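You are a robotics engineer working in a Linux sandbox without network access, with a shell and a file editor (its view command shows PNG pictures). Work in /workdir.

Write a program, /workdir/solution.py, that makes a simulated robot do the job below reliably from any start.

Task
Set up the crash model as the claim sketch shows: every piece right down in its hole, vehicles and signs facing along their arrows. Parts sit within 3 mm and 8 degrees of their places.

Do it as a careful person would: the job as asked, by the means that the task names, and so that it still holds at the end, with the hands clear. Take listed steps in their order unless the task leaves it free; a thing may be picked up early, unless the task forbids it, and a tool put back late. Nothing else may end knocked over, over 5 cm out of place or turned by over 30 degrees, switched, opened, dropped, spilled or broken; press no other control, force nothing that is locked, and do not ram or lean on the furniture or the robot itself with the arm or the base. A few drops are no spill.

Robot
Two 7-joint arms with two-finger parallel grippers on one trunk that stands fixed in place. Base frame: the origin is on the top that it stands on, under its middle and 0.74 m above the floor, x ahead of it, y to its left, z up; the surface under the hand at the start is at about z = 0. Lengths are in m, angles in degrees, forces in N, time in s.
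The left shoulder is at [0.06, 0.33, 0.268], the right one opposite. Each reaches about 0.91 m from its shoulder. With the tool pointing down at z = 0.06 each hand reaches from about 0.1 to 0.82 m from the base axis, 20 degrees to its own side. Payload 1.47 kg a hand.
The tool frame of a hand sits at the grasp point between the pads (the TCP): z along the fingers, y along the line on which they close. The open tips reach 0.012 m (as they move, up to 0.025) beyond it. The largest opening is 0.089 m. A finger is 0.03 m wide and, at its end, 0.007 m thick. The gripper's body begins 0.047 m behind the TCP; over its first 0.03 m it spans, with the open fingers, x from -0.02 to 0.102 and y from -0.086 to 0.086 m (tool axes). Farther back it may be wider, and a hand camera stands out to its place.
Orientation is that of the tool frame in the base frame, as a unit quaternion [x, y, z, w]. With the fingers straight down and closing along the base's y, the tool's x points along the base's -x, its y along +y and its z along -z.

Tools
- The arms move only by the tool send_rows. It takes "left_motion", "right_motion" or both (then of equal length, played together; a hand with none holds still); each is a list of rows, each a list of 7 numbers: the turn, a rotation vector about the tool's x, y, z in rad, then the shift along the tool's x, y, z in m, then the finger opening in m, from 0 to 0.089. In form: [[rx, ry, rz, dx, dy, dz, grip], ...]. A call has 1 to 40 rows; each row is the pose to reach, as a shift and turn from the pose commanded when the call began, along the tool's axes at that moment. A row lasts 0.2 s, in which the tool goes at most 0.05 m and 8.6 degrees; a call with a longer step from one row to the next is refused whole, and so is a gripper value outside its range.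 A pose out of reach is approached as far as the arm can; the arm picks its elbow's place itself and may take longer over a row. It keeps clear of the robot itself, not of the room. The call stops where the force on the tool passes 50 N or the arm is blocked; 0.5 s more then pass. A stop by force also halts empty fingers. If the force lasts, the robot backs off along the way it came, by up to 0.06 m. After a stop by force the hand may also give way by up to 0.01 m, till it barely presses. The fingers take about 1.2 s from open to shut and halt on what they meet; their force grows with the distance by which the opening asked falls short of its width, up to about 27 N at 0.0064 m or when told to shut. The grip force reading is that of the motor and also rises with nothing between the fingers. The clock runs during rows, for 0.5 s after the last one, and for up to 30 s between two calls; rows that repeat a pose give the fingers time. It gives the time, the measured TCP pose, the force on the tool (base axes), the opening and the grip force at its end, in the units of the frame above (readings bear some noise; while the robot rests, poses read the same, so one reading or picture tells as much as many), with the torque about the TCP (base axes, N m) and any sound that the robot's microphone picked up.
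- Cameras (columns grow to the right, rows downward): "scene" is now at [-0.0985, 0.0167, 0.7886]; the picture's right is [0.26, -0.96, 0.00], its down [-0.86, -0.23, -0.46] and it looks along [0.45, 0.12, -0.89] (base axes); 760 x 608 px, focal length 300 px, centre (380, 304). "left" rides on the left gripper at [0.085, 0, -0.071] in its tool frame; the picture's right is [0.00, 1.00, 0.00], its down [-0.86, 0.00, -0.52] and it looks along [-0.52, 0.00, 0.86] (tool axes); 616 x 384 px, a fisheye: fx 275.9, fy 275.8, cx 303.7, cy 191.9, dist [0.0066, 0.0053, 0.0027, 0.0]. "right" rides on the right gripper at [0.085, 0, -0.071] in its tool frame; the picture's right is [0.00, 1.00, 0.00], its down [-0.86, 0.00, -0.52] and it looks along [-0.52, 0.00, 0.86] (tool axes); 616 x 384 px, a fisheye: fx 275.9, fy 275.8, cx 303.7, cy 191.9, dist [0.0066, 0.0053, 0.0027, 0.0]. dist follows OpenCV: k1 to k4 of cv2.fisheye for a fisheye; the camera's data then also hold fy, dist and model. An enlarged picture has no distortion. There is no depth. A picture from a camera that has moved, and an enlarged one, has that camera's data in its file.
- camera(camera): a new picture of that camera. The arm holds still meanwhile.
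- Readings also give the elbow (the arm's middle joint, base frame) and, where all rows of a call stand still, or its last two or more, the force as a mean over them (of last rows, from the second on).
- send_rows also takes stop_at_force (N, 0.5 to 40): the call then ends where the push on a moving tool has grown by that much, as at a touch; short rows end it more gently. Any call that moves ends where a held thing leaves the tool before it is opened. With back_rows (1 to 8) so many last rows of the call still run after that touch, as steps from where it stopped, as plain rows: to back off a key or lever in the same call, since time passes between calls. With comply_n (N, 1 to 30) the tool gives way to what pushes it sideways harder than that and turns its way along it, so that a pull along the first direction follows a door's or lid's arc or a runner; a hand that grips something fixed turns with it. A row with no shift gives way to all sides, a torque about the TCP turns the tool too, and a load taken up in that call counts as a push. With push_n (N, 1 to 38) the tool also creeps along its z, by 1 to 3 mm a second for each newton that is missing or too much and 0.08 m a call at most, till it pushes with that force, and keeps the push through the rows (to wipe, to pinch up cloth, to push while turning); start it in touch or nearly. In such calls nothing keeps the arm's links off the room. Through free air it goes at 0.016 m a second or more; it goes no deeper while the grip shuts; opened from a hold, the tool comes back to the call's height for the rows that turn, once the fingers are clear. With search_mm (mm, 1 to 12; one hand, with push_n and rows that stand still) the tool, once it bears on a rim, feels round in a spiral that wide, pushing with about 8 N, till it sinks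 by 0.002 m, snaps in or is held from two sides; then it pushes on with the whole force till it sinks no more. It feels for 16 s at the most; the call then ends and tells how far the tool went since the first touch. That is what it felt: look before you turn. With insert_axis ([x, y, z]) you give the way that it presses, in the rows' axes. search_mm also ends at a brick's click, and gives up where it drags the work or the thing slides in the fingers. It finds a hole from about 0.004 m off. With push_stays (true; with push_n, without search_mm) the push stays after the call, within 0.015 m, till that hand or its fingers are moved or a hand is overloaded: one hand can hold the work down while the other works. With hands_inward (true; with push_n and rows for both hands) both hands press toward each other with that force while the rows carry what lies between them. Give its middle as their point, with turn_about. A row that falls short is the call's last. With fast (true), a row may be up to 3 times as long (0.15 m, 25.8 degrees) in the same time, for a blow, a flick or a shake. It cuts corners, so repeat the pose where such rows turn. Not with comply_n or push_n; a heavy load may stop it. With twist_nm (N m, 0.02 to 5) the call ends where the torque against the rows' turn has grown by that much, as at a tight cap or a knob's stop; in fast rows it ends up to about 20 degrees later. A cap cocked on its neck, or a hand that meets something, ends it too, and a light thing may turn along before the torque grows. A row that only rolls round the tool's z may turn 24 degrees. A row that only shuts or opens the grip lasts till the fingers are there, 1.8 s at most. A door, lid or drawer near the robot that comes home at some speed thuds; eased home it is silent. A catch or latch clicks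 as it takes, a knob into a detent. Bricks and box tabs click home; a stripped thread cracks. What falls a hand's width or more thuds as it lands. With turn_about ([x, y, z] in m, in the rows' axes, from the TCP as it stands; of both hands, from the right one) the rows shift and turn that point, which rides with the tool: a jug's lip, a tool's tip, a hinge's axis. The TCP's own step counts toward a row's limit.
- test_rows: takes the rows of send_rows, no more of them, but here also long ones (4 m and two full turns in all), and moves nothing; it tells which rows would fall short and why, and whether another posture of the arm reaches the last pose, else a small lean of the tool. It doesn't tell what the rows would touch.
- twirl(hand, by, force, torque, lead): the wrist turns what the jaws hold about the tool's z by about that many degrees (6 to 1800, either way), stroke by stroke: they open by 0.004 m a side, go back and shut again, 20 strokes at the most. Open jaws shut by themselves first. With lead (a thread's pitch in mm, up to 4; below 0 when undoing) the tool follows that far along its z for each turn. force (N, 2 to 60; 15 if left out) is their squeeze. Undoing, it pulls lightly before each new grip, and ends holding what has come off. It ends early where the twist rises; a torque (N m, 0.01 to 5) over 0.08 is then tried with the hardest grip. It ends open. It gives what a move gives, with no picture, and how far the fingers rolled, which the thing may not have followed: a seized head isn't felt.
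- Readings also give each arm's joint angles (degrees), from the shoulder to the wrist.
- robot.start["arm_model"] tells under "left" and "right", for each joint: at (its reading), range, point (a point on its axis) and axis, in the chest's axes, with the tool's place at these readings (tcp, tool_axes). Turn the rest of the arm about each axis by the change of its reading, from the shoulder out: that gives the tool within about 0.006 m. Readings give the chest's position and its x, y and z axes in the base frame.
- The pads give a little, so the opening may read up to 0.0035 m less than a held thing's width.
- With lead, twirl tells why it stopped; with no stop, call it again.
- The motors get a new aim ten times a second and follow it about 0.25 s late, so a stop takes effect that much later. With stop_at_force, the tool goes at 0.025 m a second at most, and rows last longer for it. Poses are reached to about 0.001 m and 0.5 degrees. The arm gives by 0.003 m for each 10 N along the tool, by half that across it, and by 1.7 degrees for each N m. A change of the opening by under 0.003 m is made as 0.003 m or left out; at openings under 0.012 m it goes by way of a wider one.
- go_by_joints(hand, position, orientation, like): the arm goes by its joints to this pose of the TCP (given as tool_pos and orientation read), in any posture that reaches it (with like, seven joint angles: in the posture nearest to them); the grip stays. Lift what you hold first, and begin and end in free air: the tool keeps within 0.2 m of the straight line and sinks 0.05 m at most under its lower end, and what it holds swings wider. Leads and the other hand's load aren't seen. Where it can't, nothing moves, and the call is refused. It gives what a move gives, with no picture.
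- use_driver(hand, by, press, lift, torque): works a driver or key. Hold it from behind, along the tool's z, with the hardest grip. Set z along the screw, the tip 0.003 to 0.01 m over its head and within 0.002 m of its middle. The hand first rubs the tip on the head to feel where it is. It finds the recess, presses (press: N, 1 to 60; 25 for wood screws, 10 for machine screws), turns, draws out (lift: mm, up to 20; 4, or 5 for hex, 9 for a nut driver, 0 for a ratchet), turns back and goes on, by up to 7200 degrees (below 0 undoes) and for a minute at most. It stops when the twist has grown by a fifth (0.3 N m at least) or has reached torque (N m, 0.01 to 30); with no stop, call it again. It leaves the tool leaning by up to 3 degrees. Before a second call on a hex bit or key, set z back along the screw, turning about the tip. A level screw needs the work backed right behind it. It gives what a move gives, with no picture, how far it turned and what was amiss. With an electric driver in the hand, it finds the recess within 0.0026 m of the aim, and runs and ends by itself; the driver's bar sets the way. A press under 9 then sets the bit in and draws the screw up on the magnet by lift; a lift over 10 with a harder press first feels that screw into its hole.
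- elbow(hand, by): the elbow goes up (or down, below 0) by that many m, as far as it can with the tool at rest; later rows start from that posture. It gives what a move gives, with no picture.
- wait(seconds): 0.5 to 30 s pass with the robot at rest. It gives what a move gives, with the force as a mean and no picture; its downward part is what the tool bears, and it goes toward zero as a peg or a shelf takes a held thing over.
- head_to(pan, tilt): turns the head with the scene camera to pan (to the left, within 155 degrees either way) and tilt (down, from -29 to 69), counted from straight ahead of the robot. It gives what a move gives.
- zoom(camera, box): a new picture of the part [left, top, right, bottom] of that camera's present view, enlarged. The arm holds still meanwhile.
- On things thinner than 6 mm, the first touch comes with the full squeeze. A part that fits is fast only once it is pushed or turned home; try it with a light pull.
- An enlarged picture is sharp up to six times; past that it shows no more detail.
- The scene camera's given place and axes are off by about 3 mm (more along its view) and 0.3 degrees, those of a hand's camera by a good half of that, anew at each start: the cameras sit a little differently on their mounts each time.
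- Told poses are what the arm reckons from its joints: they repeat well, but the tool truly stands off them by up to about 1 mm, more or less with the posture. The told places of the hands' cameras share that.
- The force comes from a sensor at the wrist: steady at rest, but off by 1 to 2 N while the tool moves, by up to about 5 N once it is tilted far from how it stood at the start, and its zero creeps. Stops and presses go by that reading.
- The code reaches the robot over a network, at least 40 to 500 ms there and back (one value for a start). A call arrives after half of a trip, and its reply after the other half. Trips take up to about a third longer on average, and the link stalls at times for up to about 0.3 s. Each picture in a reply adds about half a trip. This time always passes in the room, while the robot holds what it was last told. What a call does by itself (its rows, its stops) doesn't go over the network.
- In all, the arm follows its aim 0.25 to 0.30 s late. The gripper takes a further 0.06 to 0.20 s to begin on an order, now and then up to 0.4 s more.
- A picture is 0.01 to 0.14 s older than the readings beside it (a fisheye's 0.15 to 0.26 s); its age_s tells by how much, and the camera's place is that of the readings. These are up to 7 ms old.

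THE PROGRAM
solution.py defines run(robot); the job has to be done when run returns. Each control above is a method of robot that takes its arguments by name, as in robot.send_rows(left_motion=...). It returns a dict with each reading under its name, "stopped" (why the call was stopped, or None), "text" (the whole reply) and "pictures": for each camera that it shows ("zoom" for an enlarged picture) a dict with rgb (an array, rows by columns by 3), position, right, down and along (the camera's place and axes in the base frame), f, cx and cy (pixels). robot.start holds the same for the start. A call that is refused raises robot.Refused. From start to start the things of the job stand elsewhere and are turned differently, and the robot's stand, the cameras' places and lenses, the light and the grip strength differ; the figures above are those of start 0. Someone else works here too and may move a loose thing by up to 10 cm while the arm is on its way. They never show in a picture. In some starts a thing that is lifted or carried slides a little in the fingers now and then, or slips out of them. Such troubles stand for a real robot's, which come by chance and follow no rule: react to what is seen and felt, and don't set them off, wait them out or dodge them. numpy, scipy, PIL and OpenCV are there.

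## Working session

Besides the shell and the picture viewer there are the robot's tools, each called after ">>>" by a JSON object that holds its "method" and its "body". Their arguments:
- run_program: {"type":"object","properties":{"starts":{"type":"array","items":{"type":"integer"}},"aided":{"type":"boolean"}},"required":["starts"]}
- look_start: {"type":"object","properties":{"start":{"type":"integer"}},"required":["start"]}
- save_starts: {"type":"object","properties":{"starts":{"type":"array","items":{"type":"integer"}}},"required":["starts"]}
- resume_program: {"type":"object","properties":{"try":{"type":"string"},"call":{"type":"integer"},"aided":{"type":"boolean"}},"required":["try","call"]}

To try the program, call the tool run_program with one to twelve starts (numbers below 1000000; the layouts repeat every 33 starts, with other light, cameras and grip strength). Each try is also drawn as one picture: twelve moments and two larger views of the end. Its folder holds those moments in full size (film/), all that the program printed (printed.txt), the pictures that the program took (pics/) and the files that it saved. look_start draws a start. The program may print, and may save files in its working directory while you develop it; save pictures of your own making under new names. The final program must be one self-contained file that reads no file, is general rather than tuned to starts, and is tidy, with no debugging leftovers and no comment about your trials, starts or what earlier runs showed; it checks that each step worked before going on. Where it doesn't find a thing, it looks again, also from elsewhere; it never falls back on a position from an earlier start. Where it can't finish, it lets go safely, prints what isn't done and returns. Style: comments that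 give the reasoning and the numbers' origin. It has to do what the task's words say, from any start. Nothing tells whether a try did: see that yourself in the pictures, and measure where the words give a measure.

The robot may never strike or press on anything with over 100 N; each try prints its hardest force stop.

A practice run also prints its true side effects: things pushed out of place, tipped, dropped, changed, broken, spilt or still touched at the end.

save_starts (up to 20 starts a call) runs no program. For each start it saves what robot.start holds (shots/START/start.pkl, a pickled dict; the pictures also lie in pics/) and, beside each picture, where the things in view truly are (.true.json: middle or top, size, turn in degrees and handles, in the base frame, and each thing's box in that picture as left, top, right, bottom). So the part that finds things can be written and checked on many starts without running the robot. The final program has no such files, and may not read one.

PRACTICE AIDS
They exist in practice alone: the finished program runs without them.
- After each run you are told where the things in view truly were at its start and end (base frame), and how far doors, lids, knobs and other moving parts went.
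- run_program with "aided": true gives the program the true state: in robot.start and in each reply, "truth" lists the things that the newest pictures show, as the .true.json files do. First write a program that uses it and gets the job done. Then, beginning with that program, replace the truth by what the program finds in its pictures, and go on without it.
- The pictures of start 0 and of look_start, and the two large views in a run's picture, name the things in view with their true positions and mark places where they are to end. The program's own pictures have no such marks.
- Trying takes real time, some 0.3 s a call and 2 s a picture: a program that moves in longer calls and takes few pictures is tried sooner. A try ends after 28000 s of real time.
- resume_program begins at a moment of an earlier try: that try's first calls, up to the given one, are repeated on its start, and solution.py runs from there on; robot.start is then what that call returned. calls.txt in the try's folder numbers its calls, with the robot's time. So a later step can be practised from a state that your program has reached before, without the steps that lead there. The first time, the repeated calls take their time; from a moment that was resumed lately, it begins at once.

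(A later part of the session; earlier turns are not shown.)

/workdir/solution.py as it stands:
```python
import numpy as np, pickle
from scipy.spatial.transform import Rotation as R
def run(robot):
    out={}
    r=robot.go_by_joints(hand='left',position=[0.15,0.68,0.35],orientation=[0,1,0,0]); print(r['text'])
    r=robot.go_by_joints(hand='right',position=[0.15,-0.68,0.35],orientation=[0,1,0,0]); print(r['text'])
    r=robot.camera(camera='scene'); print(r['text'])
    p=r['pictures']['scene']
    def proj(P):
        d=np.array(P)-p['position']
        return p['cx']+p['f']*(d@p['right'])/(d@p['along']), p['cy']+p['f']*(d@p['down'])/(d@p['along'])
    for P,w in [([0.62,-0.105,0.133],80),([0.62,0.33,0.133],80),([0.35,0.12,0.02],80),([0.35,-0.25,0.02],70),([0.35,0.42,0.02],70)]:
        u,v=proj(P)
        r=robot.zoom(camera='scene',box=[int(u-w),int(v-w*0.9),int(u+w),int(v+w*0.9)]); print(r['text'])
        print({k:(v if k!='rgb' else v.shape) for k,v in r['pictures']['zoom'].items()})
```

View /workdir/runs/004_start0/film.png

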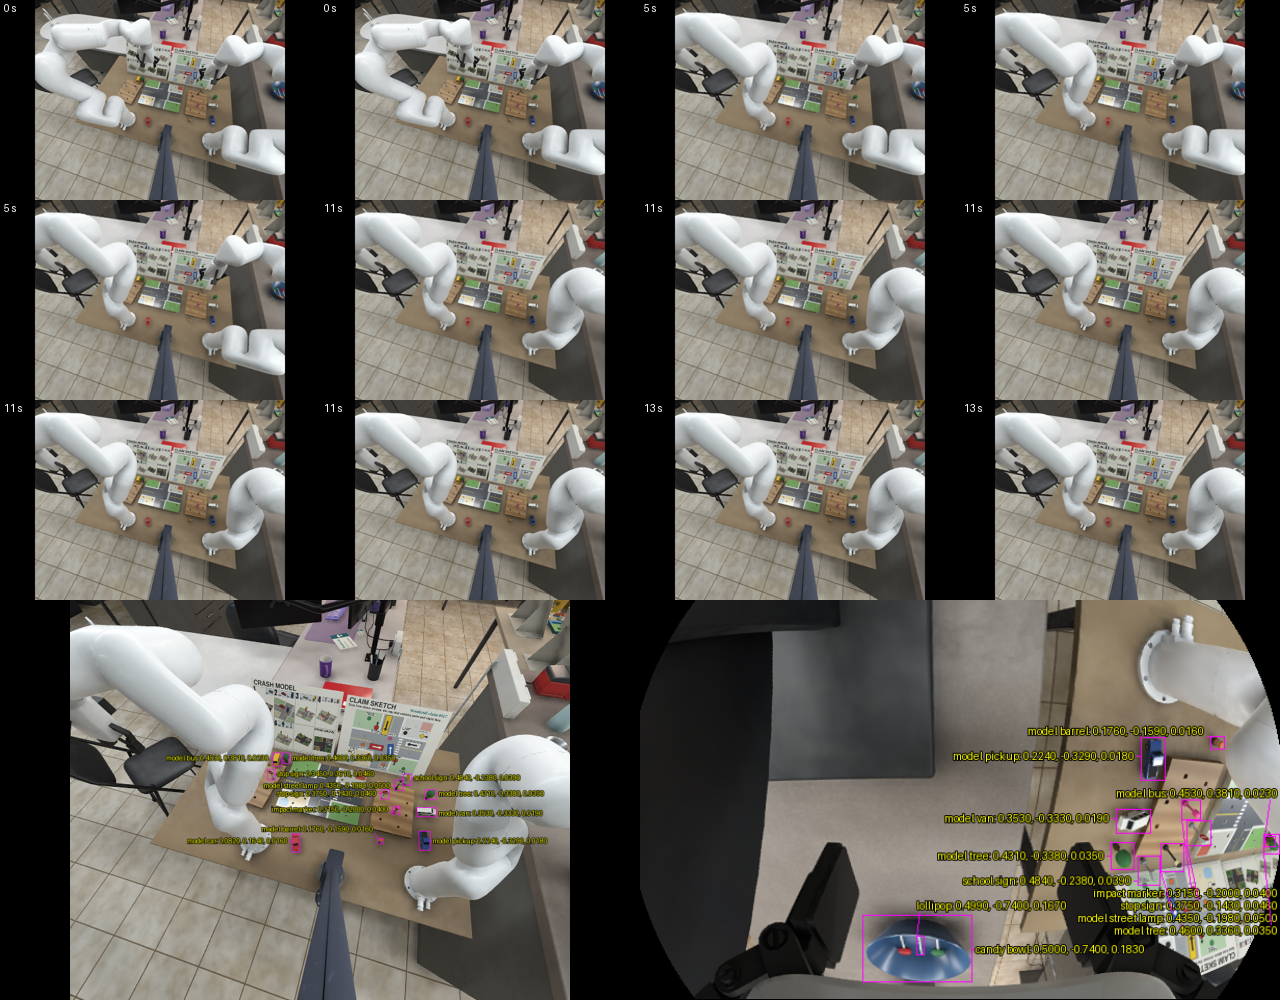

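View /workdir/runs/004_start0/pics/006_zoom.png

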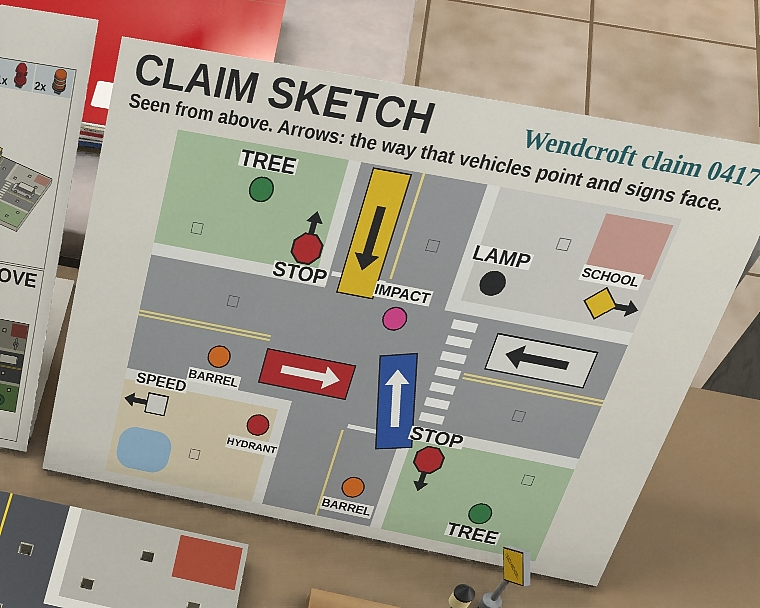

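View /workdir/runs/004_start0/pics/007_zoom.png

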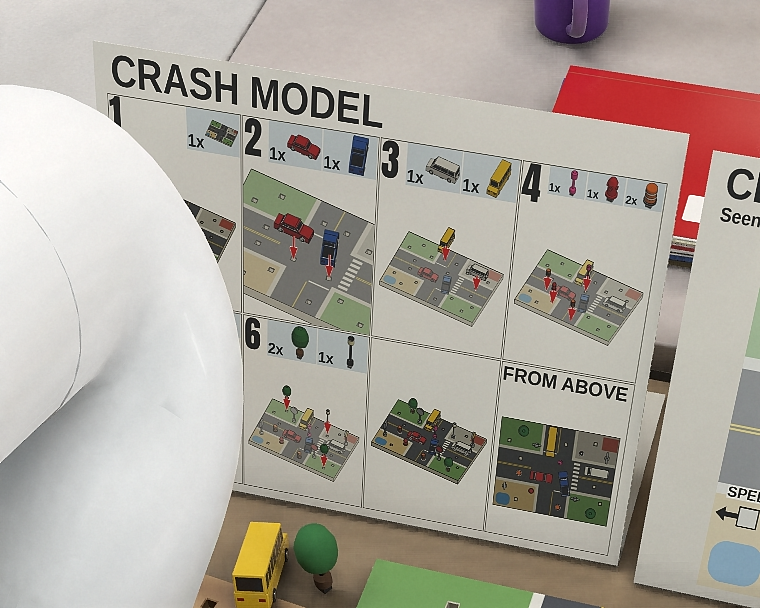

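View /workdir/runs/004_start0/pics/008_zoom.png

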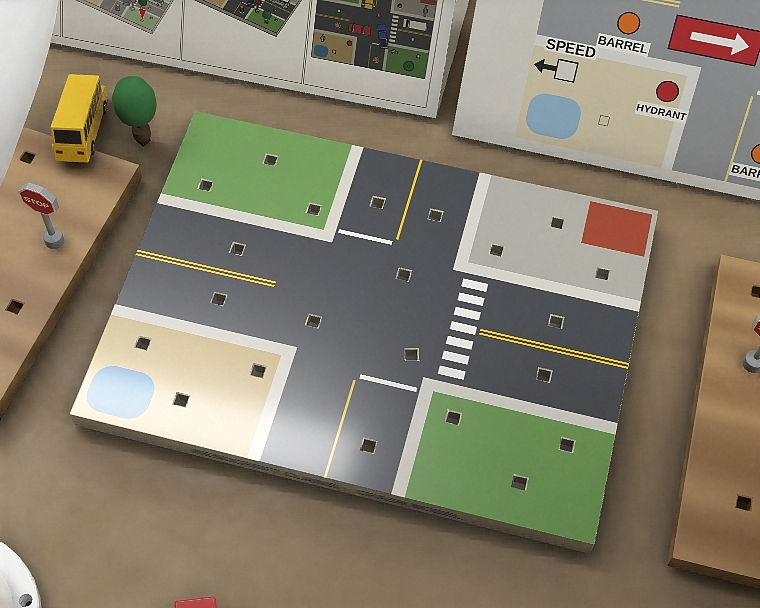

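View /workdir/runs/004_start0/pics/009_zoom.png

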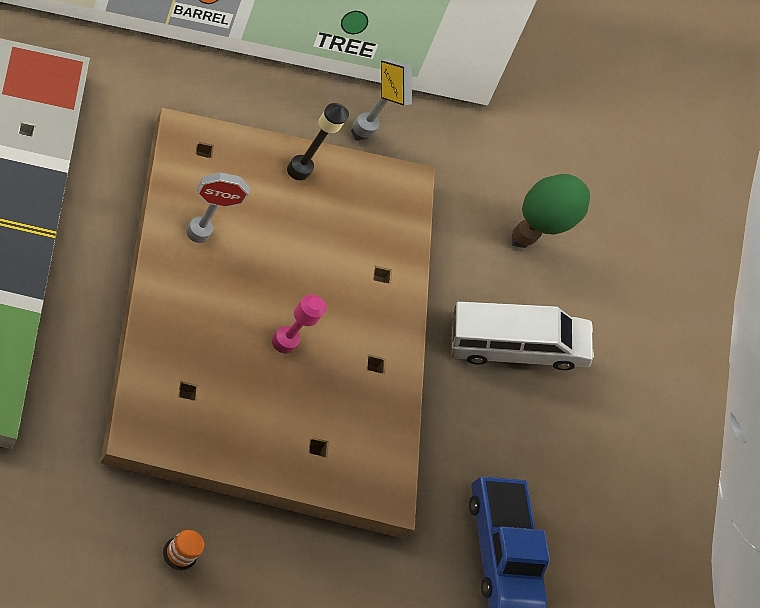

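```bash
cd /workdir; cat > /tmp/stat.py <<'EOF'
import json,pickle,collections
import numpy as np
allp=collections.defaultdict(list)
for s in range(33):
    seen={}
    for c in ['scene','left','right']:
        d=json.load(open(f'shots/{s}/pics/000_{c}.true.json'))
        for t in d['things']:
            seen[(t['name'],tuple(t['centre']))]=t
    for k,t in seen.items(): allp[t['name']].append((s,t['centre'],t['yaw'],t['tilt']))
for n,l in allp.items():
    print(n,len(l))
    print('   ',' '.join(f"{s}:({c[0]*1000:.0f},{c[1]*1000:.0f},{c[2]*1000:.0f}|{y:.0f},{t})" for s,c,y,t in l))
EOF
python3 /tmp/stat.py
```

```text
model pickup 33
    0:(224,-329,18|-170,0) 1:(140,63,18|-26,0) 2:(99,-160,18|84,0) 3:(128,-239,18|44,0) 4:(323,-349,19|37,21) 5:(185,-104,18|-125,0) 6:(59,-197,18|167,0) 7:(143,18,18|-11,0) 8:(119,-3,18|-58,0) 9:(502,-244,18|-93,0) 10:(482,-244,19|173,21) 11:(75,-131,18|58,0) 12:(374,-490,18|175,0) 13:(367,-316,14|68,96) 14:(239,-465,18|119,0) 15:(256,-463,14|-173,96) 16:(447,-340,18|-3,0) 17:(137,-504,18|-111,0) 18:(448,-75,18|98,0) 19:(167,-35,18|116,0) 20:(235,-354,18|165,0) 21:(248,-139,14|4,96) 22:(114,-199,18|-46,0) 23:(114,-102,18|88,0) 24:(197,-414,14|-83,96) 25:(430,-442,18|-97,0) 26:(136,37,18|99,0) 27:(250,-461,18|150,0) 28:(348,-402,18|28,0) 29:(340,-454,18|-32,0) 30:(124,-233,18|-54,0) 31:(117,-191,18|108,0) 32:(156,-152,14|76,96)
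model car 33
    0:(82,164,16|-158,0) 1:(183,424,16|-158,0) 2:(321,490,16|123,0) 3:(62,236,16|-147,0) 4:(167,309,16|40,22) 5:(134,451,16|-178,0) 6:(392,575,16|151,0) 7:(322,575,16|84,0) 8:(102,242,16|170,0) 9:(221,254,17|150,21) 10:(484,371,16|-89,0) 11:(495,544,16|-95,0) 12:(226,489,16|149,0) 13:(142,487,14|-82,90) 14:(378,501,16|28,0) 15:(131,217,16|120,0) 16:(115,457,16|-10,0) 17:(149,-106,16|-107,0) 18:(155,512,17|11,23) 19:(104,123,16|0,0) 20:(160,464,16|28,0) 21:(252,502,16|156,0) 22:(119,-56,16|102,0) 23:(134,404,16|-19,0) 24:(491,234,16|85,0) 25:(255,305,25|-90,0) 26:(177,444,16|95,0) 27:(213,432,14|-147,99) 28:(169,357,16|103,0) 29:(151,203,16|71,0) 30:(142,276,16|84,0) 31:(76,193,16|-4,0) 32:(222,606,16|-162,0)
model bus 32
    0:(453,381,23|13,17) 1:(364,624,22|-136,16) 2:(201,484,22|-25,16) 3:(445,439,21|-149,23) 4:(188,496,14|165,94) 5:(178,558,14|83,94) 6:(116,524,22|-1,16) 7:(175,459,14|102,94) 8:(259,615,22|-97,16) 9:(172,452,22|65,16) 10:(426,559,14|-167,94) 11:(188,509,14|-87,94) 13:(333,603,22|-66,16) 14:(102,172,22|-61,16) 15:(301,387,23|65,18) 16:(434,544,22|54,18) 17:(240,287,22|7,16) 18:(426,626,14|114,94) 19:(176,359,22|102,16) 20:(468,496,14|111,94) 21:(126,442,22|79,16) 22:(318,394,22|123,16) 23:(200,485,22|-131,19) 24:(269,367,14|163,94) 25:(161,205,22|-97,16) 26:(83,223,22|140,16) 27:(111,176,22|114,16) 28:(174,529,22|30,16) 29:(294,504,22|165,16) 30:(165,436,14|-152,94) 31:(167,400,14|-13,94) 32:(413,611,22|-166,16)
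model van 33
    0:(353,-333,19|-89,20) 1:(91,-89,19|14,20) 2:(226,-304,29|-93,0) 3:(433,-182,14|175,95) 4:(185,-334,21|-71,22) 5:(342,-249,19|21,20) 6:(498,-119,14|-60,95) 7:(156,-85,19|-172,20) 8:(185,-201,20|29,20) 9:(178,-352,14|112,95) 10:(141,-5,19|-135,20) 11:(144,81,19|-125,20) 12:(182,-421,19|-15,20) 13:(130,-215,19|86,20) 14:(154,-114,19|77,20) 15:(37,-172,19|-173,20) 16:(313,-363,19|19,20) 17:(183,-627,19|31,20) 18:(72,-202,19|147,20) 19:(221,-329,14|-179,95) 20:(49,-139,19|18,20) 21:(424,-383,19|15,20) 22:(286,-578,19|65,20) 23:(224,-316,14|147,95) 24:(257,-280,14|0,95) 25:(252,-318,29|-87,0) 26:(70,-105,19|-46,20) 27:(183,-323,14|-65,95) 28:(68,-104,19|-178,20) 29:(202,-248,20|27,21) 30:(455,-423,14|-13,95) 31:(377,-498,19|-160,20) 32:(95,-20,19|43,20)
model barrel 66
    0:(161,576,16|-118,0) 0:(176,-159,16|-60,0) 1:(160,245,16|91,0) 1:(409,-336,16|112,0) 2:(430,356,16|-178,0) 2:(189,-411,16|160,0) 3:(187,328,9|-95,95) 3:(390,-418,16|141,0) 4:(379,552,16|-63,0) 4:(74,-190,16|-165,0) 5:(359,427,16|142,0) 5:(285,-204,16|-75,0) 6:(166,401,16|-115,0) 6:(399,-316,16|127,0) 7:(65,181,16|-51,0) 7:(366,-412,16|39,0) 8:(501,488,16|73,0) 8:(397,-343,16|32,0) 9:(115,191,16|-74,0) 9:(285,-434,16|-173,0) 10:(131,92,16|-90,0) 10:(117,-184,16|-71,0) 11:(156,492,16|80,0) 11:(211,-149,16|178,0) 12:(486,362,16|117,0) 12:(100,-254,16|-145,0) 13:(469,499,16|-167,0) 13:(93,-139,16|60,0) 14:(466,504,16|-70,0) 14:(320,-420,16|30,0) 15:(165,281,16|-111,0) 15:(476,-471,16|37,0) 16:(255,337,16|129,0) 16:(323,-83,16|83,0) 17:(207,95,16|124,0) 17:(352,-397,16|-96,0) 18:(100,597,16|69,0) 18:(105,-66,16|-25,0) 19:(380,334,16|-91,0) 19:(234,-94,16|-32,0) 20:(137,246,16|112,0) 20:(458,-382,9|-163,95) 21:(126,236,16|-40,0) 21:(137,50,16|29,0) 22:(153,151,16|-39,0) 22:(359,-290,16|-8,0) 23:(428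,595,16|-22,0) 23:(494,-134,16|-32,0) 24:(140,75,16|81,0) 24:(98,-231,16|18,0) 25:(181,457,16|-148,0) 25:(162,-259,16|-101,0) 26:(150,278,16|-68,0) 26:(482,-96,16|-143,0) 27:(458,459,16|-74,0) 27:(485,-209,16|126,0) 28:(298,272,9|28,95) 28:(118,-14,16|167,0) 29:(188,275,9|79,95) 29:(229,-429,16|173,0) 30:(480,316,16|92,0) 30:(370,-463,16|2,0) 31:(281,174,9|12,95) 31:(85,-439,16|103,0) 32:(271,539,16|-176,0) 32:(292,-336,16|2,0)
impact marker 33
    0:(315,-200,40|-90,0) 1:(322,-194,40|-88,0) 2:(287,-282,40|-93,0) 3:(315,-300,40|-90,0) 4:(256,-247,40|-96,0) 5:(342,-76,40|-91,0) 6:(315,-200,40|-90,0) 7:(315,-250,40|-90,0) 8:(300,-189,40|-93,0) 9:(315,-300,40|-90,0) 10:(323,-193,40|-92,0) 11:(362,-93,40|-91,0) 12:(297,-289,40|-86,0) 13:(324,-184,40|-92,0) 14:(315,-300,40|-90,0) 15:(315,-350,40|-90,0) 16:(315,-200,40|-90,0) 17:(315,-500,40|-90,0) 18:(265,-150,40|-90,0) 19:(315,-200,40|-90,0) 20:(325,-251,40|-94,0) 21:(315,-250,40|-90,0) 22:(315,-400,40|-90,0) 23:(315,-200,40|-90,0) 24:(331,-405,40|-89,0) 25:(310,-290,40|-87,0) 26:(308,-240,40|-91,0) 27:(311,-301,40|-89,0) 28:(315,-250,40|-90,0) 29:(315,-300,40|-90,0) 30:(315,-300,40|-90,0) 31:(267,-332,40|-88,0) 32:(297,-191,40|-85,0)
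stop sign 66
    0:(375,-143,46|-90,0) 0:(345,361,46|-97,0) 1:(380,-135,46|-88,0) 1:(375,377,46|-90,0) 2:(349,-228,46|-93,0) 2:(315,258,46|-89,0) 3:(375,-243,46|-90,0) 3:(375,277,46|-90,0) 4:(321,-196,46|-96,0) 4:(339,311,46|-90,0) 5:(403,-21,46|-91,0) 5:(375,477,46|-90,0) 6:(375,-143,46|-90,0) 6:(359,356,46|-90,0) 7:(375,-193,46|-90,0) 7:(375,327,46|-90,0) 8:(363,-135,46|-93,0) 8:(375,377,46|-90,0) 9:(375,-243,46|-90,0) 9:(390,270,46|-87,0) 10:(385,-139,46|-92,0) 10:(367,373,46|-87,0) 11:(423,-37,46|-91,0) 11:(375,477,46|-90,0) 12:(353,-228,46|-86,0) 12:(343,279,46|-91,0) 13:(387,-130,46|-92,0) 13:(349,410,46|-81,0) 14:(375,-243,46|-90,0) 14:(375,277,46|-90,0) 15:(375,-293,46|-90,0) 15:(375,227,46|-90,0) 16:(375,-143,46|-90,0) 16:(375,377,46|-90,0) 17:(375,-443,46|-90,0) 17:(419,113,46|-92,0) 18:(325,-93,46|-90,0) 18:(325,427,46|-90,0) 19:(375,-143,46|-90,0) 19:(375,377,46|-90,0) 20:(388,-198,46|-94,0) 20:(375,327,46|-90,0) 21:(375,-193,46|-90,0) 21:(389,319,46|-91,0) 22:(375,-343,46|-90,0) 22:(375,177,46|-90,0) 23:(375,-143,46|-90,0) 23:(376,370,46|-89,0) 24:(390,-347,46|-89,0) 24:(375,177,46|-90,0) 25:(368,-230,46|-87,0) 25:(375,277,46|-90,0) 26:(369,-185,46|-91,0) 26:(375,377,46|-90,0) 27:(370,-243,46|-89,0) 27:(380,267,46|-86,0) 28:(375,-193,46|-90,0) 28:(380,314,46|-95,0) 29:(375,-243,46|-90,0) 29:(375,267,46|-94,0) 30:(375,-243,46|-90,0) 30:(375,277,46|-90,0) 31:(325,-273,46|-88,0) 31:(325,227,46|-90,0) 32:(352,-129,46|-85,0) 32:(375,377,46|-90,0)
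speed limit sign 33
    0:(358,471,46|-97,0) 1:(375,487,46|-90,0) 2:(314,368,46|-89,0) 3:(375,387,46|-90,0) 4:(339,421,46|-90,0) 5:(375,587,46|-90,0) 6:(360,466,46|-90,0) 7:(375,437,46|-90,0) 8:(375,487,46|-90,0) 9:(385,380,46|-87,0) 10:(361,483,46|-87,0) 11:(375,587,46|-90,0) 12:(345,389,46|-91,0) 13:(331,518,46|-81,0) 14:(375,387,46|-90,0) 15:(375,337,46|-90,0) 16:(375,487,46|-90,0) 17:(423,223,46|-92,0) 18:(325,537,46|-90,0) 19:(375,487,46|-90,0) 20:(375,437,46|-90,0) 21:(390,429,46|-91,0) 22:(375,287,46|-90,0) 23:(373,480,46|-89,0) 24:(375,287,46|-90,0) 25:(375,387,46|-90,0) 26:(375,487,46|-90,0) 27:(372,377,46|-86,0) 28:(389,424,46|-95,0) 29:(382,377,46|-94,0) 30:(375,387,46|-90,0) 31:(325,337,46|-90,0) 32:(375,487,46|-90,0)
school sign 33
    0:(484,-238,39|-153,0) 1:(288,-311,39|-71,0) 2:(416,-406,13|-31,79) 3:(465,-404,39|45,0) 4:(444,-195,39|-94,0) 5:(446,-250,39|-98,0) 6:(325,-341,39|143,0) 7:(414,-358,39|-174,0) 8:(328,-320,39|-56,0) 9:(418,-461,39|-164,0) 10:(319,-355,39|-25,0) 11:(352,-243,39|69,0) 12:(428,-418,5|-171,94) 13:(510,-354,39|89,0) 14:(470,-424,39|36,0) 15:(326,-509,39|148,0) 16:(375,-253,48|-90,0) 17:(474,-559,39|-23,0) 18:(262,-317,39|-54,0) 19:(353,-348,39|140,0) 20:(381,-387,39|-166,0) 21:(347,-394,39|4,0) 22:(400,-521,39|178,0) 23:(463,-329,39|123,0) 24:(459,-497,39|-71,0) 25:(293,-472,39|82,0) 26:(389,-376,5|180,94) 27:(492,-406,39|118,0) 28:(495,-259,39|-166,0) 29:(456,-441,39|119,0) 30:(335,-412,39|-144,0) 31:(364,-438,39|-162,0) 32:(369,-346,39|80,0)
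model street lamp 33
    0:(435,-198,50|-90,0) 1:(442,-188,50|-88,0) 2:(407,-286,50|-93,0) 3:(435,-298,50|-90,0) 4:(375,-257,50|-96,0) 5:(462,-77,50|-91,0) 6:(435,-198,50|-90,0) 7:(435,-248,50|-90,0) 8:(420,-193,50|-93,0) 9:(435,-298,50|-90,0) 10:(443,-196,50|-92,0) 11:(482,-93,50|-91,0) 12:(416,-278,50|-86,0) 13:(444,-187,50|-92,0) 14:(435,-298,50|-90,0) 15:(435,-348,50|-90,0) 16:(435,-198,50|-90,0) 17:(435,-498,50|-90,0) 18:(385,-148,50|-90,0) 19:(435,-198,50|-90,0) 20:(445,-256,50|-94,0) 21:(435,-248,50|-90,0) 22:(435,-398,50|-90,0) 23:(435,-198,50|-90,0) 24:(451,-401,50|-89,0) 25:(430,-282,50|-87,0) 26:(428,-241,50|-91,0) 27:(430,-297,50|-89,0) 28:(435,-248,50|-90,0) 29:(435,-298,50|-90,0) 30:(435,-298,50|-90,0) 31:(387,-325,50|-88,0) 32:(416,-179,50|-85,0)
model tree 65
    0:(431,-338,35|-89,0) 0:(460,336,35|63,0) 1:(174,-160,35|-73,0) 1:(468,393,35|110,0) 2:(322,-556,16|-26,90) 2:(403,461,35|-107,0) 3:(300,-199,35|121,0) 3:(351,474,35|-137,0) 4:(104,-24,35|154,0) 4:(300,464,35|159,0) 5:(73,113,35|51,0) 5:(384,692,35|77,0) 6:(85,-87,35|48,0) 6:(215,550,35|139,0) 7:(175,-265,35|-139,0) 7:(392,537,35|-122,0) 8:(485,-217,35|-164,0) 8:(314,589,35|157,0) 9:(167,-171,35|42,0) 9:(438,490,35|-29,0) 10:(190,-259,35|-96,0) 10:(486,462,14|111,76) 11:(453,-218,35|72,0) 11:(261,713,35|-22,0) 12:(484,-285,35|9,0) 12:(528,269,28|97,135) 13:(488,-293,35|-32,0) 13:(434,492,35|-68,0) 14:(486,-299,35|-25,0) 14:(492,303,35|-167,0) 15:(492,-335,35|109,0) 15:(386,440,35|12,0) 16:(159,-54,35|-76,0) 16:(194,586,35|-29,0) 17:(447,-668,35|-125,0) 17:(167,20,35|-128,0) 18:(178,-283,35|172,0) 19:(282,-384,35|-65,0) 19:(447,568,35|149,0) 20:(170,-20,35|-11,0) 20:(335,528,35|-89,0) 21:(245,-387,35|-57,0) 21:(339,500,35|-170,0) 22:(113,-481,35|-81,0) 22:(397,374,35|13,0) 23:(110,55,35|13,0) 23:(296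,567,35|-135,0) 24:(227,-523,35|105,0) 24:(368,353,35|-70,0) 25:(17,-245,13|94,75) 25:(482,342,35|98,0) 26:(496,-153,35|92,0) 26:(312,578,35|-133,0) 27:(446,-549,13|-4,76) 27:(452,237,35|54,0) 28:(442,-503,13|-122,75) 28:(480,350,35|18,0) 29:(476,-192,35|94,0) 29:(530,538,14|-26,76) 30:(483,-287,35|87,0) 30:(356,494,35|-108,0) 31:(287,-470,35|-172,0) 31:(427,279,35|-93,0) 32:(213,-291,35|179,0) 32:(469,431,35|151,0)
model piece holder 6
    0:(340,-195,9|-90,0) 1:(347,-188,9|-88,0) 11:(387,-88,9|-91,0) 13:(350,-180,9|-92,0) 15:(340,-345,9|-90,0) 21:(340,-245,9|-90,0)
claim sketch 11
    0:(621,-105,133|-90,0) 6:(624,-105,133|-90,0) 16:(607,-143,133|-88,0) 18:(586,-62,133|-89,0) 20:(613,-179,133|-93,0) 23:(629,-108,133|-92,0) 26:(628,-105,133|-89,0) 28:(624,-155,133|-90,0) 30:(623,-227,133|-89,0) 31:(556,-291,133|-88,0) 32:(617,-110,133|-95,0)
model hydrant 32
    1:(491,482,18|-95,0) 2:(433,226,18|-172,0) 3:(241,457,18|56,0) 4:(83,96,18|149,0) 5:(490,430,18|60,0) 6:(488,493,18|-177,0) 7:(186,235,18|-3,0) 8:(318,326,18|95,0) 9:(128,-33,18|-130,0) 10:(275,585,18|34,0) 11:(180,178,18|-64,0) 12:(133,53,18|74,0) 13:(118,151,18|17,0) 14:(271,466,18|-93,0) 15:(479,424,18|-34,0) 16:(500,344,18|94,0) 17:(184,-220,18|-158,0) 18:(442,565,18|-109,0) 19:(204,565,18|6,0) 20:(360,286,18|42,0) 21:(176,145,18|29,0) 22:(145,81,18|178,0) 23:(492,389,18|-96,0) 24:(427,390,18|-144,0) 25:(302,450,18|35,0) 26:(492,406,18|37,0) 27:(182,352,8|95,92) 28:(502,547,18|17,0) 29:(195,354,18|108,0) 30:(489,402,18|10,0) 31:(131,94,18|-33,0) 32:(430,329,18|111,0)
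leaflet 12
    2:(574,245,133|-90,0) 4:(568,268,133|-90,0) 7:(603,346,133|-90,0) 8:(627,400,133|-90,0) 10:(620,401,133|-88,0) 12:(626,253,133|-91,0) 14:(624,245,133|-90,0) 17:(627,45,133|-91,0) 18:(579,402,133|-92,0) 19:(609,378,133|-92,0) 24:(627,136,133|-91,0) 25:(621,192,133|-89,0)
crossroads board 7
    3:(350,20,10|-90,0) 5:(350,220,10|-90,0) 9:(350,20,10|-90,0) 12:(350,20,10|-90,0) 22:(350,-80,10|-90,0) 27:(350,20,10|-90,0) 29:(350,20,10|-90,0)
```

```bash
cd /workdir; mkdir -p v; python3 -c "
import cv2,numpy as np
ims=[cv2.resize(cv2.imread(f'shots/{s}/pics/000_scene.png'),(608,486),interpolation=cv2.INTER_AREA) for s in [5,11,17,22,25,31]]
cv2.imwrite('v/m.png',np.vstack([np.hstack(ims[:3]),np.hstack(ims[3:])]))
"
```

```text
(no output)
```

View /workdir/v/m.png

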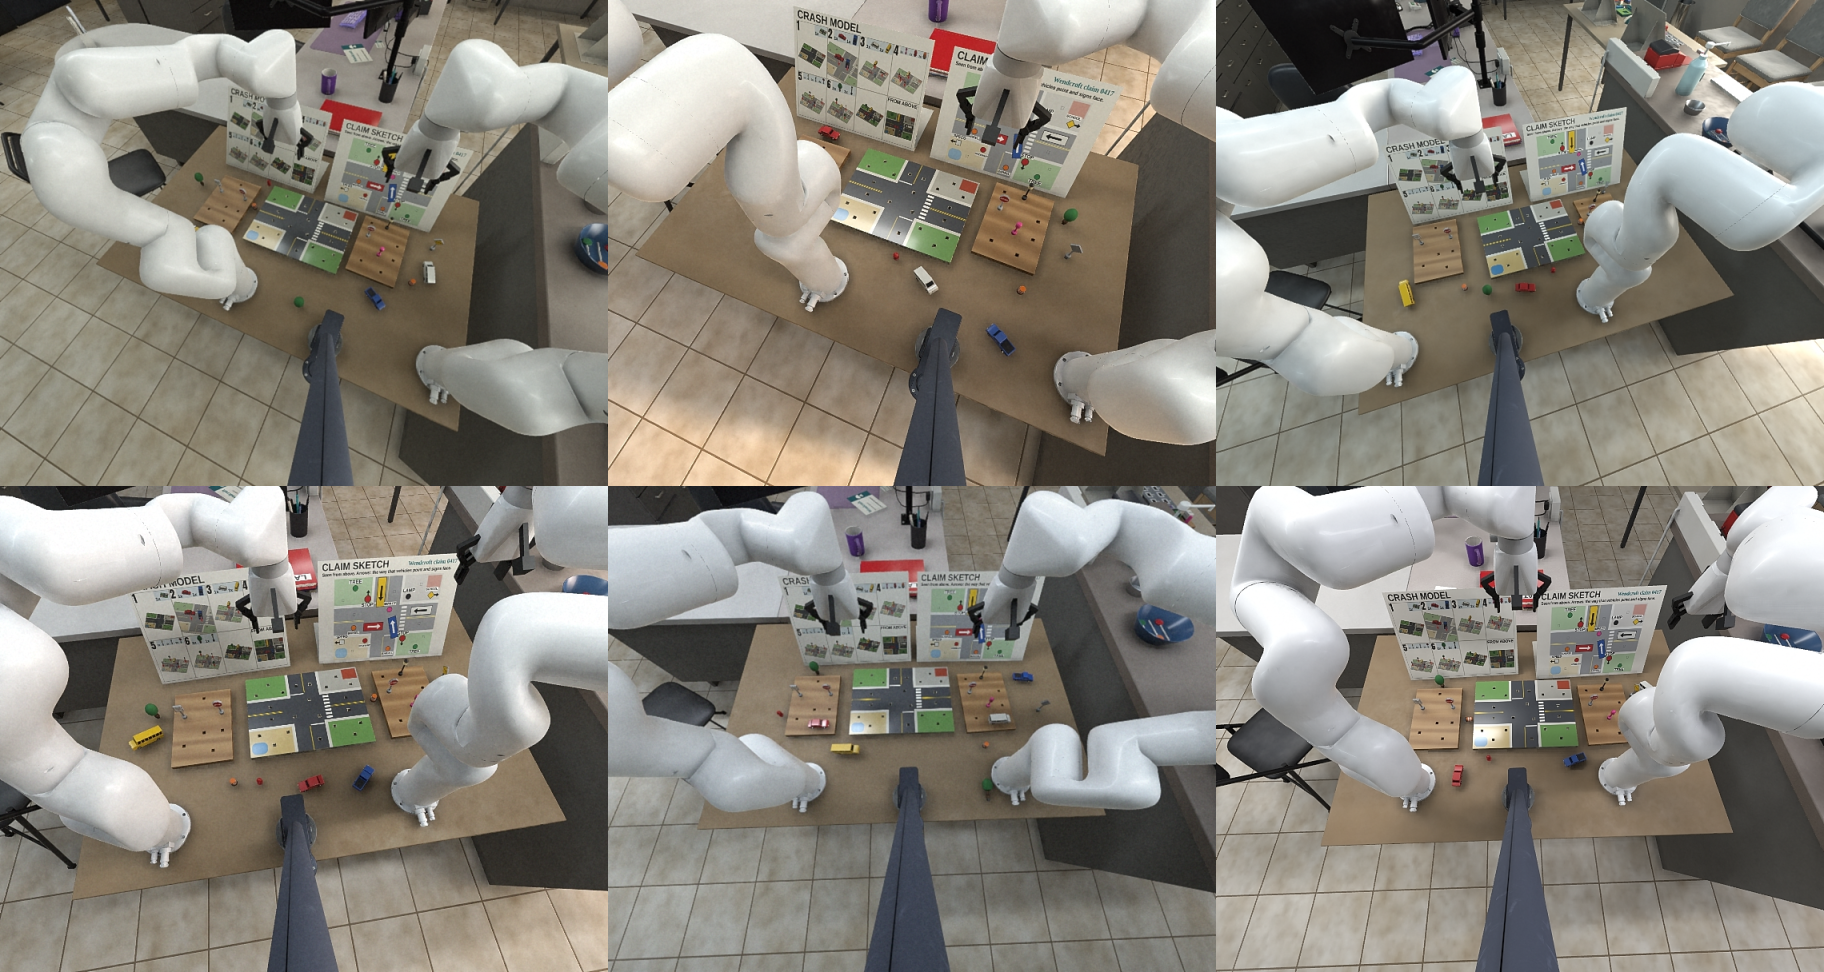

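```bash
cd /workdir; mkdir -p dev; cat > /tmp/k.py <<'EOF'
import pickle,numpy as np
from scipy.spatial.transform import Rotation as R
np.set_printoptions(precision=4,suppress=True,linewidth=150)
for s in [0,1,11]:
  st=pickle.load(open(f'shots/{s}/start.pkl','rb'))
  for h in ['left','right']:
    m=st['arm_model'][h]
    P=np.array(m['point']);A=np.array(m['axis']);A/=np.linalg.norm(A,axis=1)[:,None];q=np.radians(m['at'])
    T=np.eye(4); P0=[];A0=[]
    for i in range(7):
        p=T[:3,:3]@P[i]+T[:3,3]; a=T[:3,:3]@A[i]
        P0.append(p);A0.append(a)
        Ri=R.from_rotvec(-q[i]*A[i]).as_matrix(); Ti=np.eye(4);Ti[:3,:3]=Ri;Ti[:3,3]=P[i]-Ri@P[i]
        T=T@Ti
    print(s,h); print(np.hstack([P0,A0])); print(T[:3,:3]@m['tcp']+T[:3,3]); print(T[:3,:3]@np.array(m['tool_axes']).T)
EOF
python3 /tmp/k.py; which gcc g++ cc; python3 -c "import numba" ; pip list 2>/dev/null
```

```text
0 left
[[ 0.06    0.33    0.      0.      0.     -1.    ]
 [ 0.06    0.33    0.      0.      1.      0.    ]
 [ 0.0601  0.33    0.293  -0.0001  0.     -1.    ]
 [ 0.1125  0.33    0.293   0.0001  1.     -0.    ]
 [ 0.0351  0.3301  0.6356 -0.0001  0.     -1.    ]
 [ 0.0351  0.3301  0.6356  0.0002  1.      0.    ]
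 [-0.0409  0.33    0.7325 -0.0001  0.     -1.    ]]
[-0.0409  0.33    0.8823]
[[-1.     -0.0002  0.0001]
 [ 0.0002 -1.     -0.    ]
 [ 0.0001 -0.      1.    ]]
0 right
[[ 0.06   -0.33    0.      0.      0.      1.    ]
 [ 0.06   -0.33    0.     -0.      1.      0.    ]
 [ 0.06   -0.33    0.293  -0.     -0.      1.    ]
 [ 0.1126 -0.33    0.2931 -0.0001  1.      0.0001]
 [ 0.0351 -0.33    0.6355 -0.0001 -0.0001  1.    ]
 [ 0.0351 -0.33    0.6355 -0.0001  1.      0.0001]
 [-0.041  -0.33    0.7325 -0.0001 -0.0002  1.    ]]
[-0.041  -0.33    0.8823]
[[-1.      0.0001 -0.0001]
 [-0.0001 -1.     -0.0002]
 [-0.0001 -0.0002  1.    ]]
1 left
[[ 0.06    0.33    0.      0.      0.     -1.    ]
 [ 0.06    0.33    0.      0.0001  1.      0.    ]
 [ 0.06    0.3301  0.293  -0.      0.     -1.    ]
 [ 0.1125  0.33    0.293  -0.      1.      0.    ]
 [ 0.0349  0.3299  0.6355 -0.      0.0001 -1.    ]
 [ 0.0349  0.3299  0.6355  0.      1.      0.    ]
 [-0.041   0.33    0.7325  0.0001  0.0001 -1.    ]]
[-0.041   0.3299  0.8823]
[[-1.     -0.     -0.0001]
 [ 0.     -1.     -0.0001]
 [-0.0001 -0.0001  1.    ]]
1 right
[[ 0.06   -0.33    0.      0.      0.      1.    ]
 [ 0.06   -0.33    0.     -0.0001  1.      0.    ]
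 [ 0.06   -0.33    0.293   0.     -0.      1.    ]
 [ 0.1124 -0.33    0.293  -0.      1.      0.    ]
 [ 0.0348 -0.33    0.6356  0.0001 -0.      1.    ]
 [ 0.0348 -0.33    0.6356 -0.      1.      0.    ]
 [-0.0411 -0.33    0.7326  0.0001 -0.      1.    ]]
[-0.0412 -0.33    0.8824]
[[-1.      0.      0.0001]
 [-0.     -1.     -0.    ]
 [ 0.0001 -0.      1.    ]]
11 left
[[ 0.06    0.33    0.      0.      0.     -1.    ]
 [ 0.06    0.33    0.     -0.0001  1.      0.    ]
 [ 0.06    0.33    0.2931 -0.     -0.     -1.    ]
 [ 0.1125  0.33    0.293  -0.0001  1.     -0.    ]
 [ 0.0349  0.33    0.6354  0.      0.0001 -1.    ]
 [ 0.0349  0.33    0.6354 -0.0002  1.     -0.    ]
 [-0.041   0.33    0.7324  0.0001 -0.     -1.    ]]
[-0.0411  0.3299  0.8822]
[[-1.      0.0002 -0.0001]
 [-0.0002 -1.      0.    ]
 [-0.0001  0.      1.    ]]
11 right
[[ 0.06   -0.33    0.      0.      0.      1.    ]
 [ 0.06   -0.33    0.     -0.      1.      0.    ]
 [ 0.06   -0.33    0.2931  0.0001  0.      1.    ]
 [ 0.1125 -0.33    0.293  -0.0002  1.     -0.    ]
 [ 0.0349 -0.33    0.6355  0.     -0.      1.    ]
 [ 0.0349 -0.33    0.6355 -0.0002  1.      0.    ]
 [-0.0411 -0.33    0.7326  0.      0.      1.    ]]
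[-0.0411 -0.33    0.8824]
[[-1.      0.0003  0.    ]
 [-0.0003 -1.      0.    ]
 [ 0.      0.      1.    ]]which: no gcc in (/usr/local/sbin:/usr/local/bin:/usr/sbin:/usr/bin:/sbin:/bin)
which: no g++ in (/usr/local/sbin:/usr/local/bin:/usr/sbin:/usr/bin:/sbin:/bin)
which: no cc in (/usr/local/sbin:/usr/local/bin:/usr/sbin:/usr/bin:/sbin:/bin)
Traceback (most recent call last):
  File "<string>", line 1, in <module>
    import numba
ModuleNotFoundError: No module named 'numba'
```

```bash
cd /workdir/dev; cat > kin0.py <<'EOF'
import numpy as np, cv2, pickle, time
from scipy.spatial.transform import Rotation as Rot
np.set_printoptions(precision=4,suppress=True,linewidth=170)
SIDE={'left':1,'right':-1}
def rot(v): return cv2.Rodrigues(np.asarray(v,float).reshape(3,1))[0]
def rotvec(M): return Rot.from_matrix(M).as_rotvec()
def pose(Rm=np.eye(3),p=(0,0,0)):
    T=np.eye(4);T[:3,:3]=Rm;T[:3,3]=p;return T
def inv(T): return pose(T[:3,:3].T,-T[:3,:3].T@T[:3,3])
def unit(v): v=np.asarray(v,float); return v/np.linalg.norm(v)
def Rz(a): c,s=np.cos(a),np.sin(a); return np.array([[c,-s,0],[s,c,0],[0,0,1.]])
def Ry(a): c,s=np.cos(a),np.sin(a); return np.array([[c,0,s],[0,1.,0],[-s,0,c]])
def Rx(a): c,s=np.cos(a),np.sin(a); return np.array([[1.,0,0],[0,c,-s],[0,s,c]])
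LO=np.radians([-175,-116,-175,-3,-175,-95,-175]);HI=np.radians([175,118,175,181,175,178,175])
UP=np.array([0.0525,0,0.293]);FORE=np.array([-0.0775,0,0.3425]);HAND=np.array([-0.076,0,0.2468])
def fk(hand,q):
    s=-SIDE[hand]; S=np.array([0.06,0.33*SIDE[hand],0.268])
    R3=Rz(s*q[0])@Ry(q[1])@Rz(s*q[2]); E=S+R3@UP
    R4=R3@Ry(q[3]); W=E+R4@FORE
    R6=R4@Rz(s*q[4])@Ry(q[5]); P=W+R6@HAND
    return pose(R6@Rz(s*q[6]+np.pi),P),E,W
def wrap(a): return (a+np.pi)%(2*np.pi)-np.pi
def ik_all(hand,T,step=5):
    s=-SIDE[hand]; S=np.array([0.06,0.33*SIDE[hand],0.268]); out=[]
    a=np.hypot(UP[0],UP[2]);b=np.hypot(FORE[0],FORE[2]);off=np.arctan2(UP[0],UP[2])-np.arctan2(FORE[0],FORE[2])
    for q7 in np.radians(np.arange(-170,171,step)):
        R6=T[:3,:3]@Rz(-s*q7-np.pi); W=T[:3,3]-R6@HAND; d=W-S; L=np.linalg.norm(d)
        c=(L*L-a*a-b*b)/(2*a*b)
        if abs(c)>0.995: continue
        q4=np.arccos(c)+off
        w=UP+Ry(q4)@FORE; u=d/L; w=w/L; f=Ry(q4)[:,2]
        e2=np.array([0,1.,0]); e1=np.cross(e2,w); fa,fb=f@w,f@e1
        y6=R6[:,1]; m=y6-(y6@u)*u; mn=np.linalg.norm(m)
        if mn<1e-6: continue
        m/=mn; n=np.cross(u,m); c=-fa*(y6@u)/(fb*mn)
        if abs(c)>1: continue
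        for sg in (1,-1):
            g1=c*m+sg*np.sqrt(1-c*c)*n; g2=np.cross(u,g1)
            R3=np.column_stack([g1,g2,u])@np.column_stack([e1,e2,w]).T
            M=(R3@Ry(q4)).T@R6
            q5=np.arctan2(-M[0,1],M[1,1]); q6=np.arctan2(-M[2,0],M[2,2])
            for k in (1,-1):
                q2=k*np.arccos(np.clip(R3[2,2],-1,1)); q1=np.arctan2(k*R3[1,2],k*R3[0,2]); q3=np.arctan2(k*R3[2,1],-k*R3[2,0])
                q=np.array([s*q1,q2,s*q3,q4,s*q5,q6,q7])
                if np.all(q>LO+0.05) and np.all(q<HI-0.05): out.append(q)
    return np.array(out).reshape(-1,7)
CAM=pose(np.column_stack([[0,1,0],unit([-0.8549,0,-0.5187]),unit([-0.5187,0,0.8549])]),[0.085,0,-0.0705])
def down(yaw): return Rz(yaw)@np.diag([1.,-1,-1])
def view_pose(target,dist,az,el):
    """camera stands at azimuth az, elevation el from target"""
    d=np.array([np.cos(el)*np.cos(az),np.cos(el)*np.sin(az),np.sin(el)])
    z=-d; x=np.array([np.sin(az),-np.cos(az),0]); y=np.cross(z,x)
    return pose(np.column_stack([x,y,z]),np.array(target)+dist*d)@inv(CAM)
class Bot:
    def __init__(s,robot): s.r=robot; s.st=dict(robot.start); s.grip={'left':0.089,'right':0.089}; s.log=[]
    def call(s,name,**k):
        r=getattr(s.r,name)(**k); s.st.update(r); return r
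    def T(s,h): return pose(Rot.from_quat(s.st[h+'_orientation']).as_matrix(),s.st[h+'_tool_pos'])
    def q(s,h): return np.radians(s.st[h+'_joint angles'])
    def best(s,h,T):
        Q=ik_all(h,T)
        if not len(Q): return None
        c=[-3*fk(h,q)[1][2]+0.05*np.abs(q-s.q(h)).sum()+0.1*abs(q[2]) for q in Q]
        return Q[int(np.argmin(c))]
    def joints(s,h,T,q=None):
        if q is None: q=s.best(h,T)
        return s.call('go_by_joints',hand=h,position=T[:3,3].tolist(),orientation=Rot.from_matrix(T[:3,:3]).as_quat().tolist(),like=np.degrees(q).tolist())
    def rows(s,h,T,grip=None,step=0.04,hold=0):
        if grip is not None: s.grip[h]=grip
        D=inv(s.T(h))@T; rv=rotvec(D[:3,:3]); n=int(max(1,np.ceil(np.linalg.norm(D[:3,3])/step),np.ceil(np.degrees(np.linalg.norm(rv))/8)))
        return [list(rv*min(1,(i+1)/n))+list(D[:3,3]*min(1,(i+1)/n))+[s.grip[h]] for i in range(n+hold)]
    def line(s,h,T,grip=None,step=0.04,hold=0,**k):
        return s.call('send_rows',**{h+'_motion':s.rows(h,T,grip,step,hold)},**k)
    def project(s,h,P):
        C=s.T(h)@CAM; d=C[:3,:3].T@(np.array(P)-C[:3,3]); r=np.hypot(d[0],d[1]); th=np.arctan2(r,d[2])
        p=s.r.start['pictures'][h]; return np.array([p['cx'],p['cy']])+p['f']*th*d[:2]/max(r,1e-9)
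    def zoom(s,h,P,k,tag=''):
        u,v=s.project(h,P); w,hh=308/k,192/k
        r=s.call('zoom',camera=h,box=[int(max(0,u-w)),int(max(0,v-hh)),int(min(616,u+w)),int(min(384,v+hh))])
        s.log.append(dict(tag=tag,hand=h,T=s.T(h),pic=r['pictures']['zoom'],truth=r.get('truth'),gap=s.st[h+'_finger_gap'],Ts={a:s.T(a) for a in SIDE}))
        return r
    def save(s): pickle.dump(s.log,open('log.pkl','wb'))
EOF
cat > /tmp/t.py <<'EOF'
import sys; sys.path.insert(0,'/workdir/dev')
from kin0 import *
st=pickle.load(open('/workdir/shots/0/start.pkl','rb'))
for h in SIDE:
    q=np.radians(st[h+'_joint angles']); T,E,W=fk(h,q); print(T,E,st[h+'_tool_pos'],st[h+'_elbow'])
    Q=ik_all(h,T); print(len(Q),max(np.abs(fk(h,x)[0]-T).max() for x in Q))
    p=st['pictures'][h]; C=pose(np.column_stack([p['right'],p['down'],p['along']]),p['position']); print(inv(T)@C)
print(view_pose([0.3,0,0],0.2,np.pi,np.radians(58.75)))
EOF
python3 /tmp/t.py
```

```text
[[-1.      0.0013  0.      0.4328]
 [ 0.0013  1.     -0.      0.2469]
 [-0.     -0.     -1.      0.2562]
 [ 0.      0.      0.      1.    ]] [0.0718 0.4727 0.529 ] [0.4329, 0.2471, 0.2562] [0.0722, 0.4729, 0.529]
81 6.305796068140947e-16
[[ 0.001  -0.8549 -0.5187  0.085 ]
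 [ 1.      0.0004  0.0011  0.001 ]
 [-0.0007 -0.5187  0.8549 -0.0709]
 [ 0.      0.      0.      1.    ]]
[[-1.      0.0004 -0.0004  0.4202]
 [ 0.0004  1.      0.0009 -0.1938]
 [ 0.0004  0.0009 -1.      0.2474]
 [ 0.      0.      0.      1.    ]] [ 0.0826 -0.4505  0.5392] [0.4205, -0.1938, 0.2477] [0.0829, -0.45, 0.5392]
82 7.762887554996212e-16
[[ 0.0008 -0.8547 -0.5191  0.085 ]
 [ 1.      0.001  -0.0001  0.0001]
 [ 0.0006 -0.5191  0.8547 -0.0703]
 [ 0.      0.      0.      1.    ]]
[[-1.      0.      0.0001  0.2812]
 [ 0.      1.     -0.      0.    ]
 [-0.0001  0.     -1.      0.1005]
 [ 0.      0.      0.      1.    ]]
```

```bash
cd /workdir; cat > dev/e1.py <<'EOF'
def run(robot):
    b=Bot(robot); t0=time.time()
    things=robot.start['truth']; print(things if not isinstance(things,dict) else list(things))
    def visit(h,name,P,views,k):
        for az,el,d in views:
            T=view_pose(P,d,np.radians(az),np.radians(el))
            q=b.best(h,T)
            if q is None: print('no ik',name,az,el); continue
            Th=T.copy(); Th[2,3]=0.22
            try:
                cur=b.T(h); cur[2,3]=0.22; b.line(h,cur)
                b.joints(h,Th,q); r=b.line(h,T)
                print(name,az,el,r['stopped'],np.degrees(q).round(),np.degrees(b.q(h)).round(),b.T(h)[:3,3]-T[:3,3],r['time_s'],time.time()-t0, list(r.get('pictures',{})))
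                b.zoom(h,P,k,name)
            except robot.Refused as e: print('refused',name,az,el,e)
    b.joints('left',pose(down(0),[0.3,0.55,0.3]))
    visit('right','van',[0.353,-0.333,0.02],[(180,30,0.2),(-90,35,0.2)],4)
    visit('right','tree',[0.431,-0.338,0.035],[(-100,30,0.2)],3.5)
    visit('right','school',[0.484,-0.238,0.04],[(200,40,0.2),(120,35,0.2)],3.2)
    visit('right','barrel',[0.176,-0.159,0.016],[(0,35,0.2),(90,30,0.2)],6)
    visit('right','car',[0.082,0.164,0.016],[(-60,30,0.2)],4)
    visit('right','hole',[0.35,0.05,0.02],[(180,58,0.17),(180,80,0.17)],6)
    b.save()
EOF
cat dev/kin0.py dev/e1.py > solution.py
```

```text
(no output)
```

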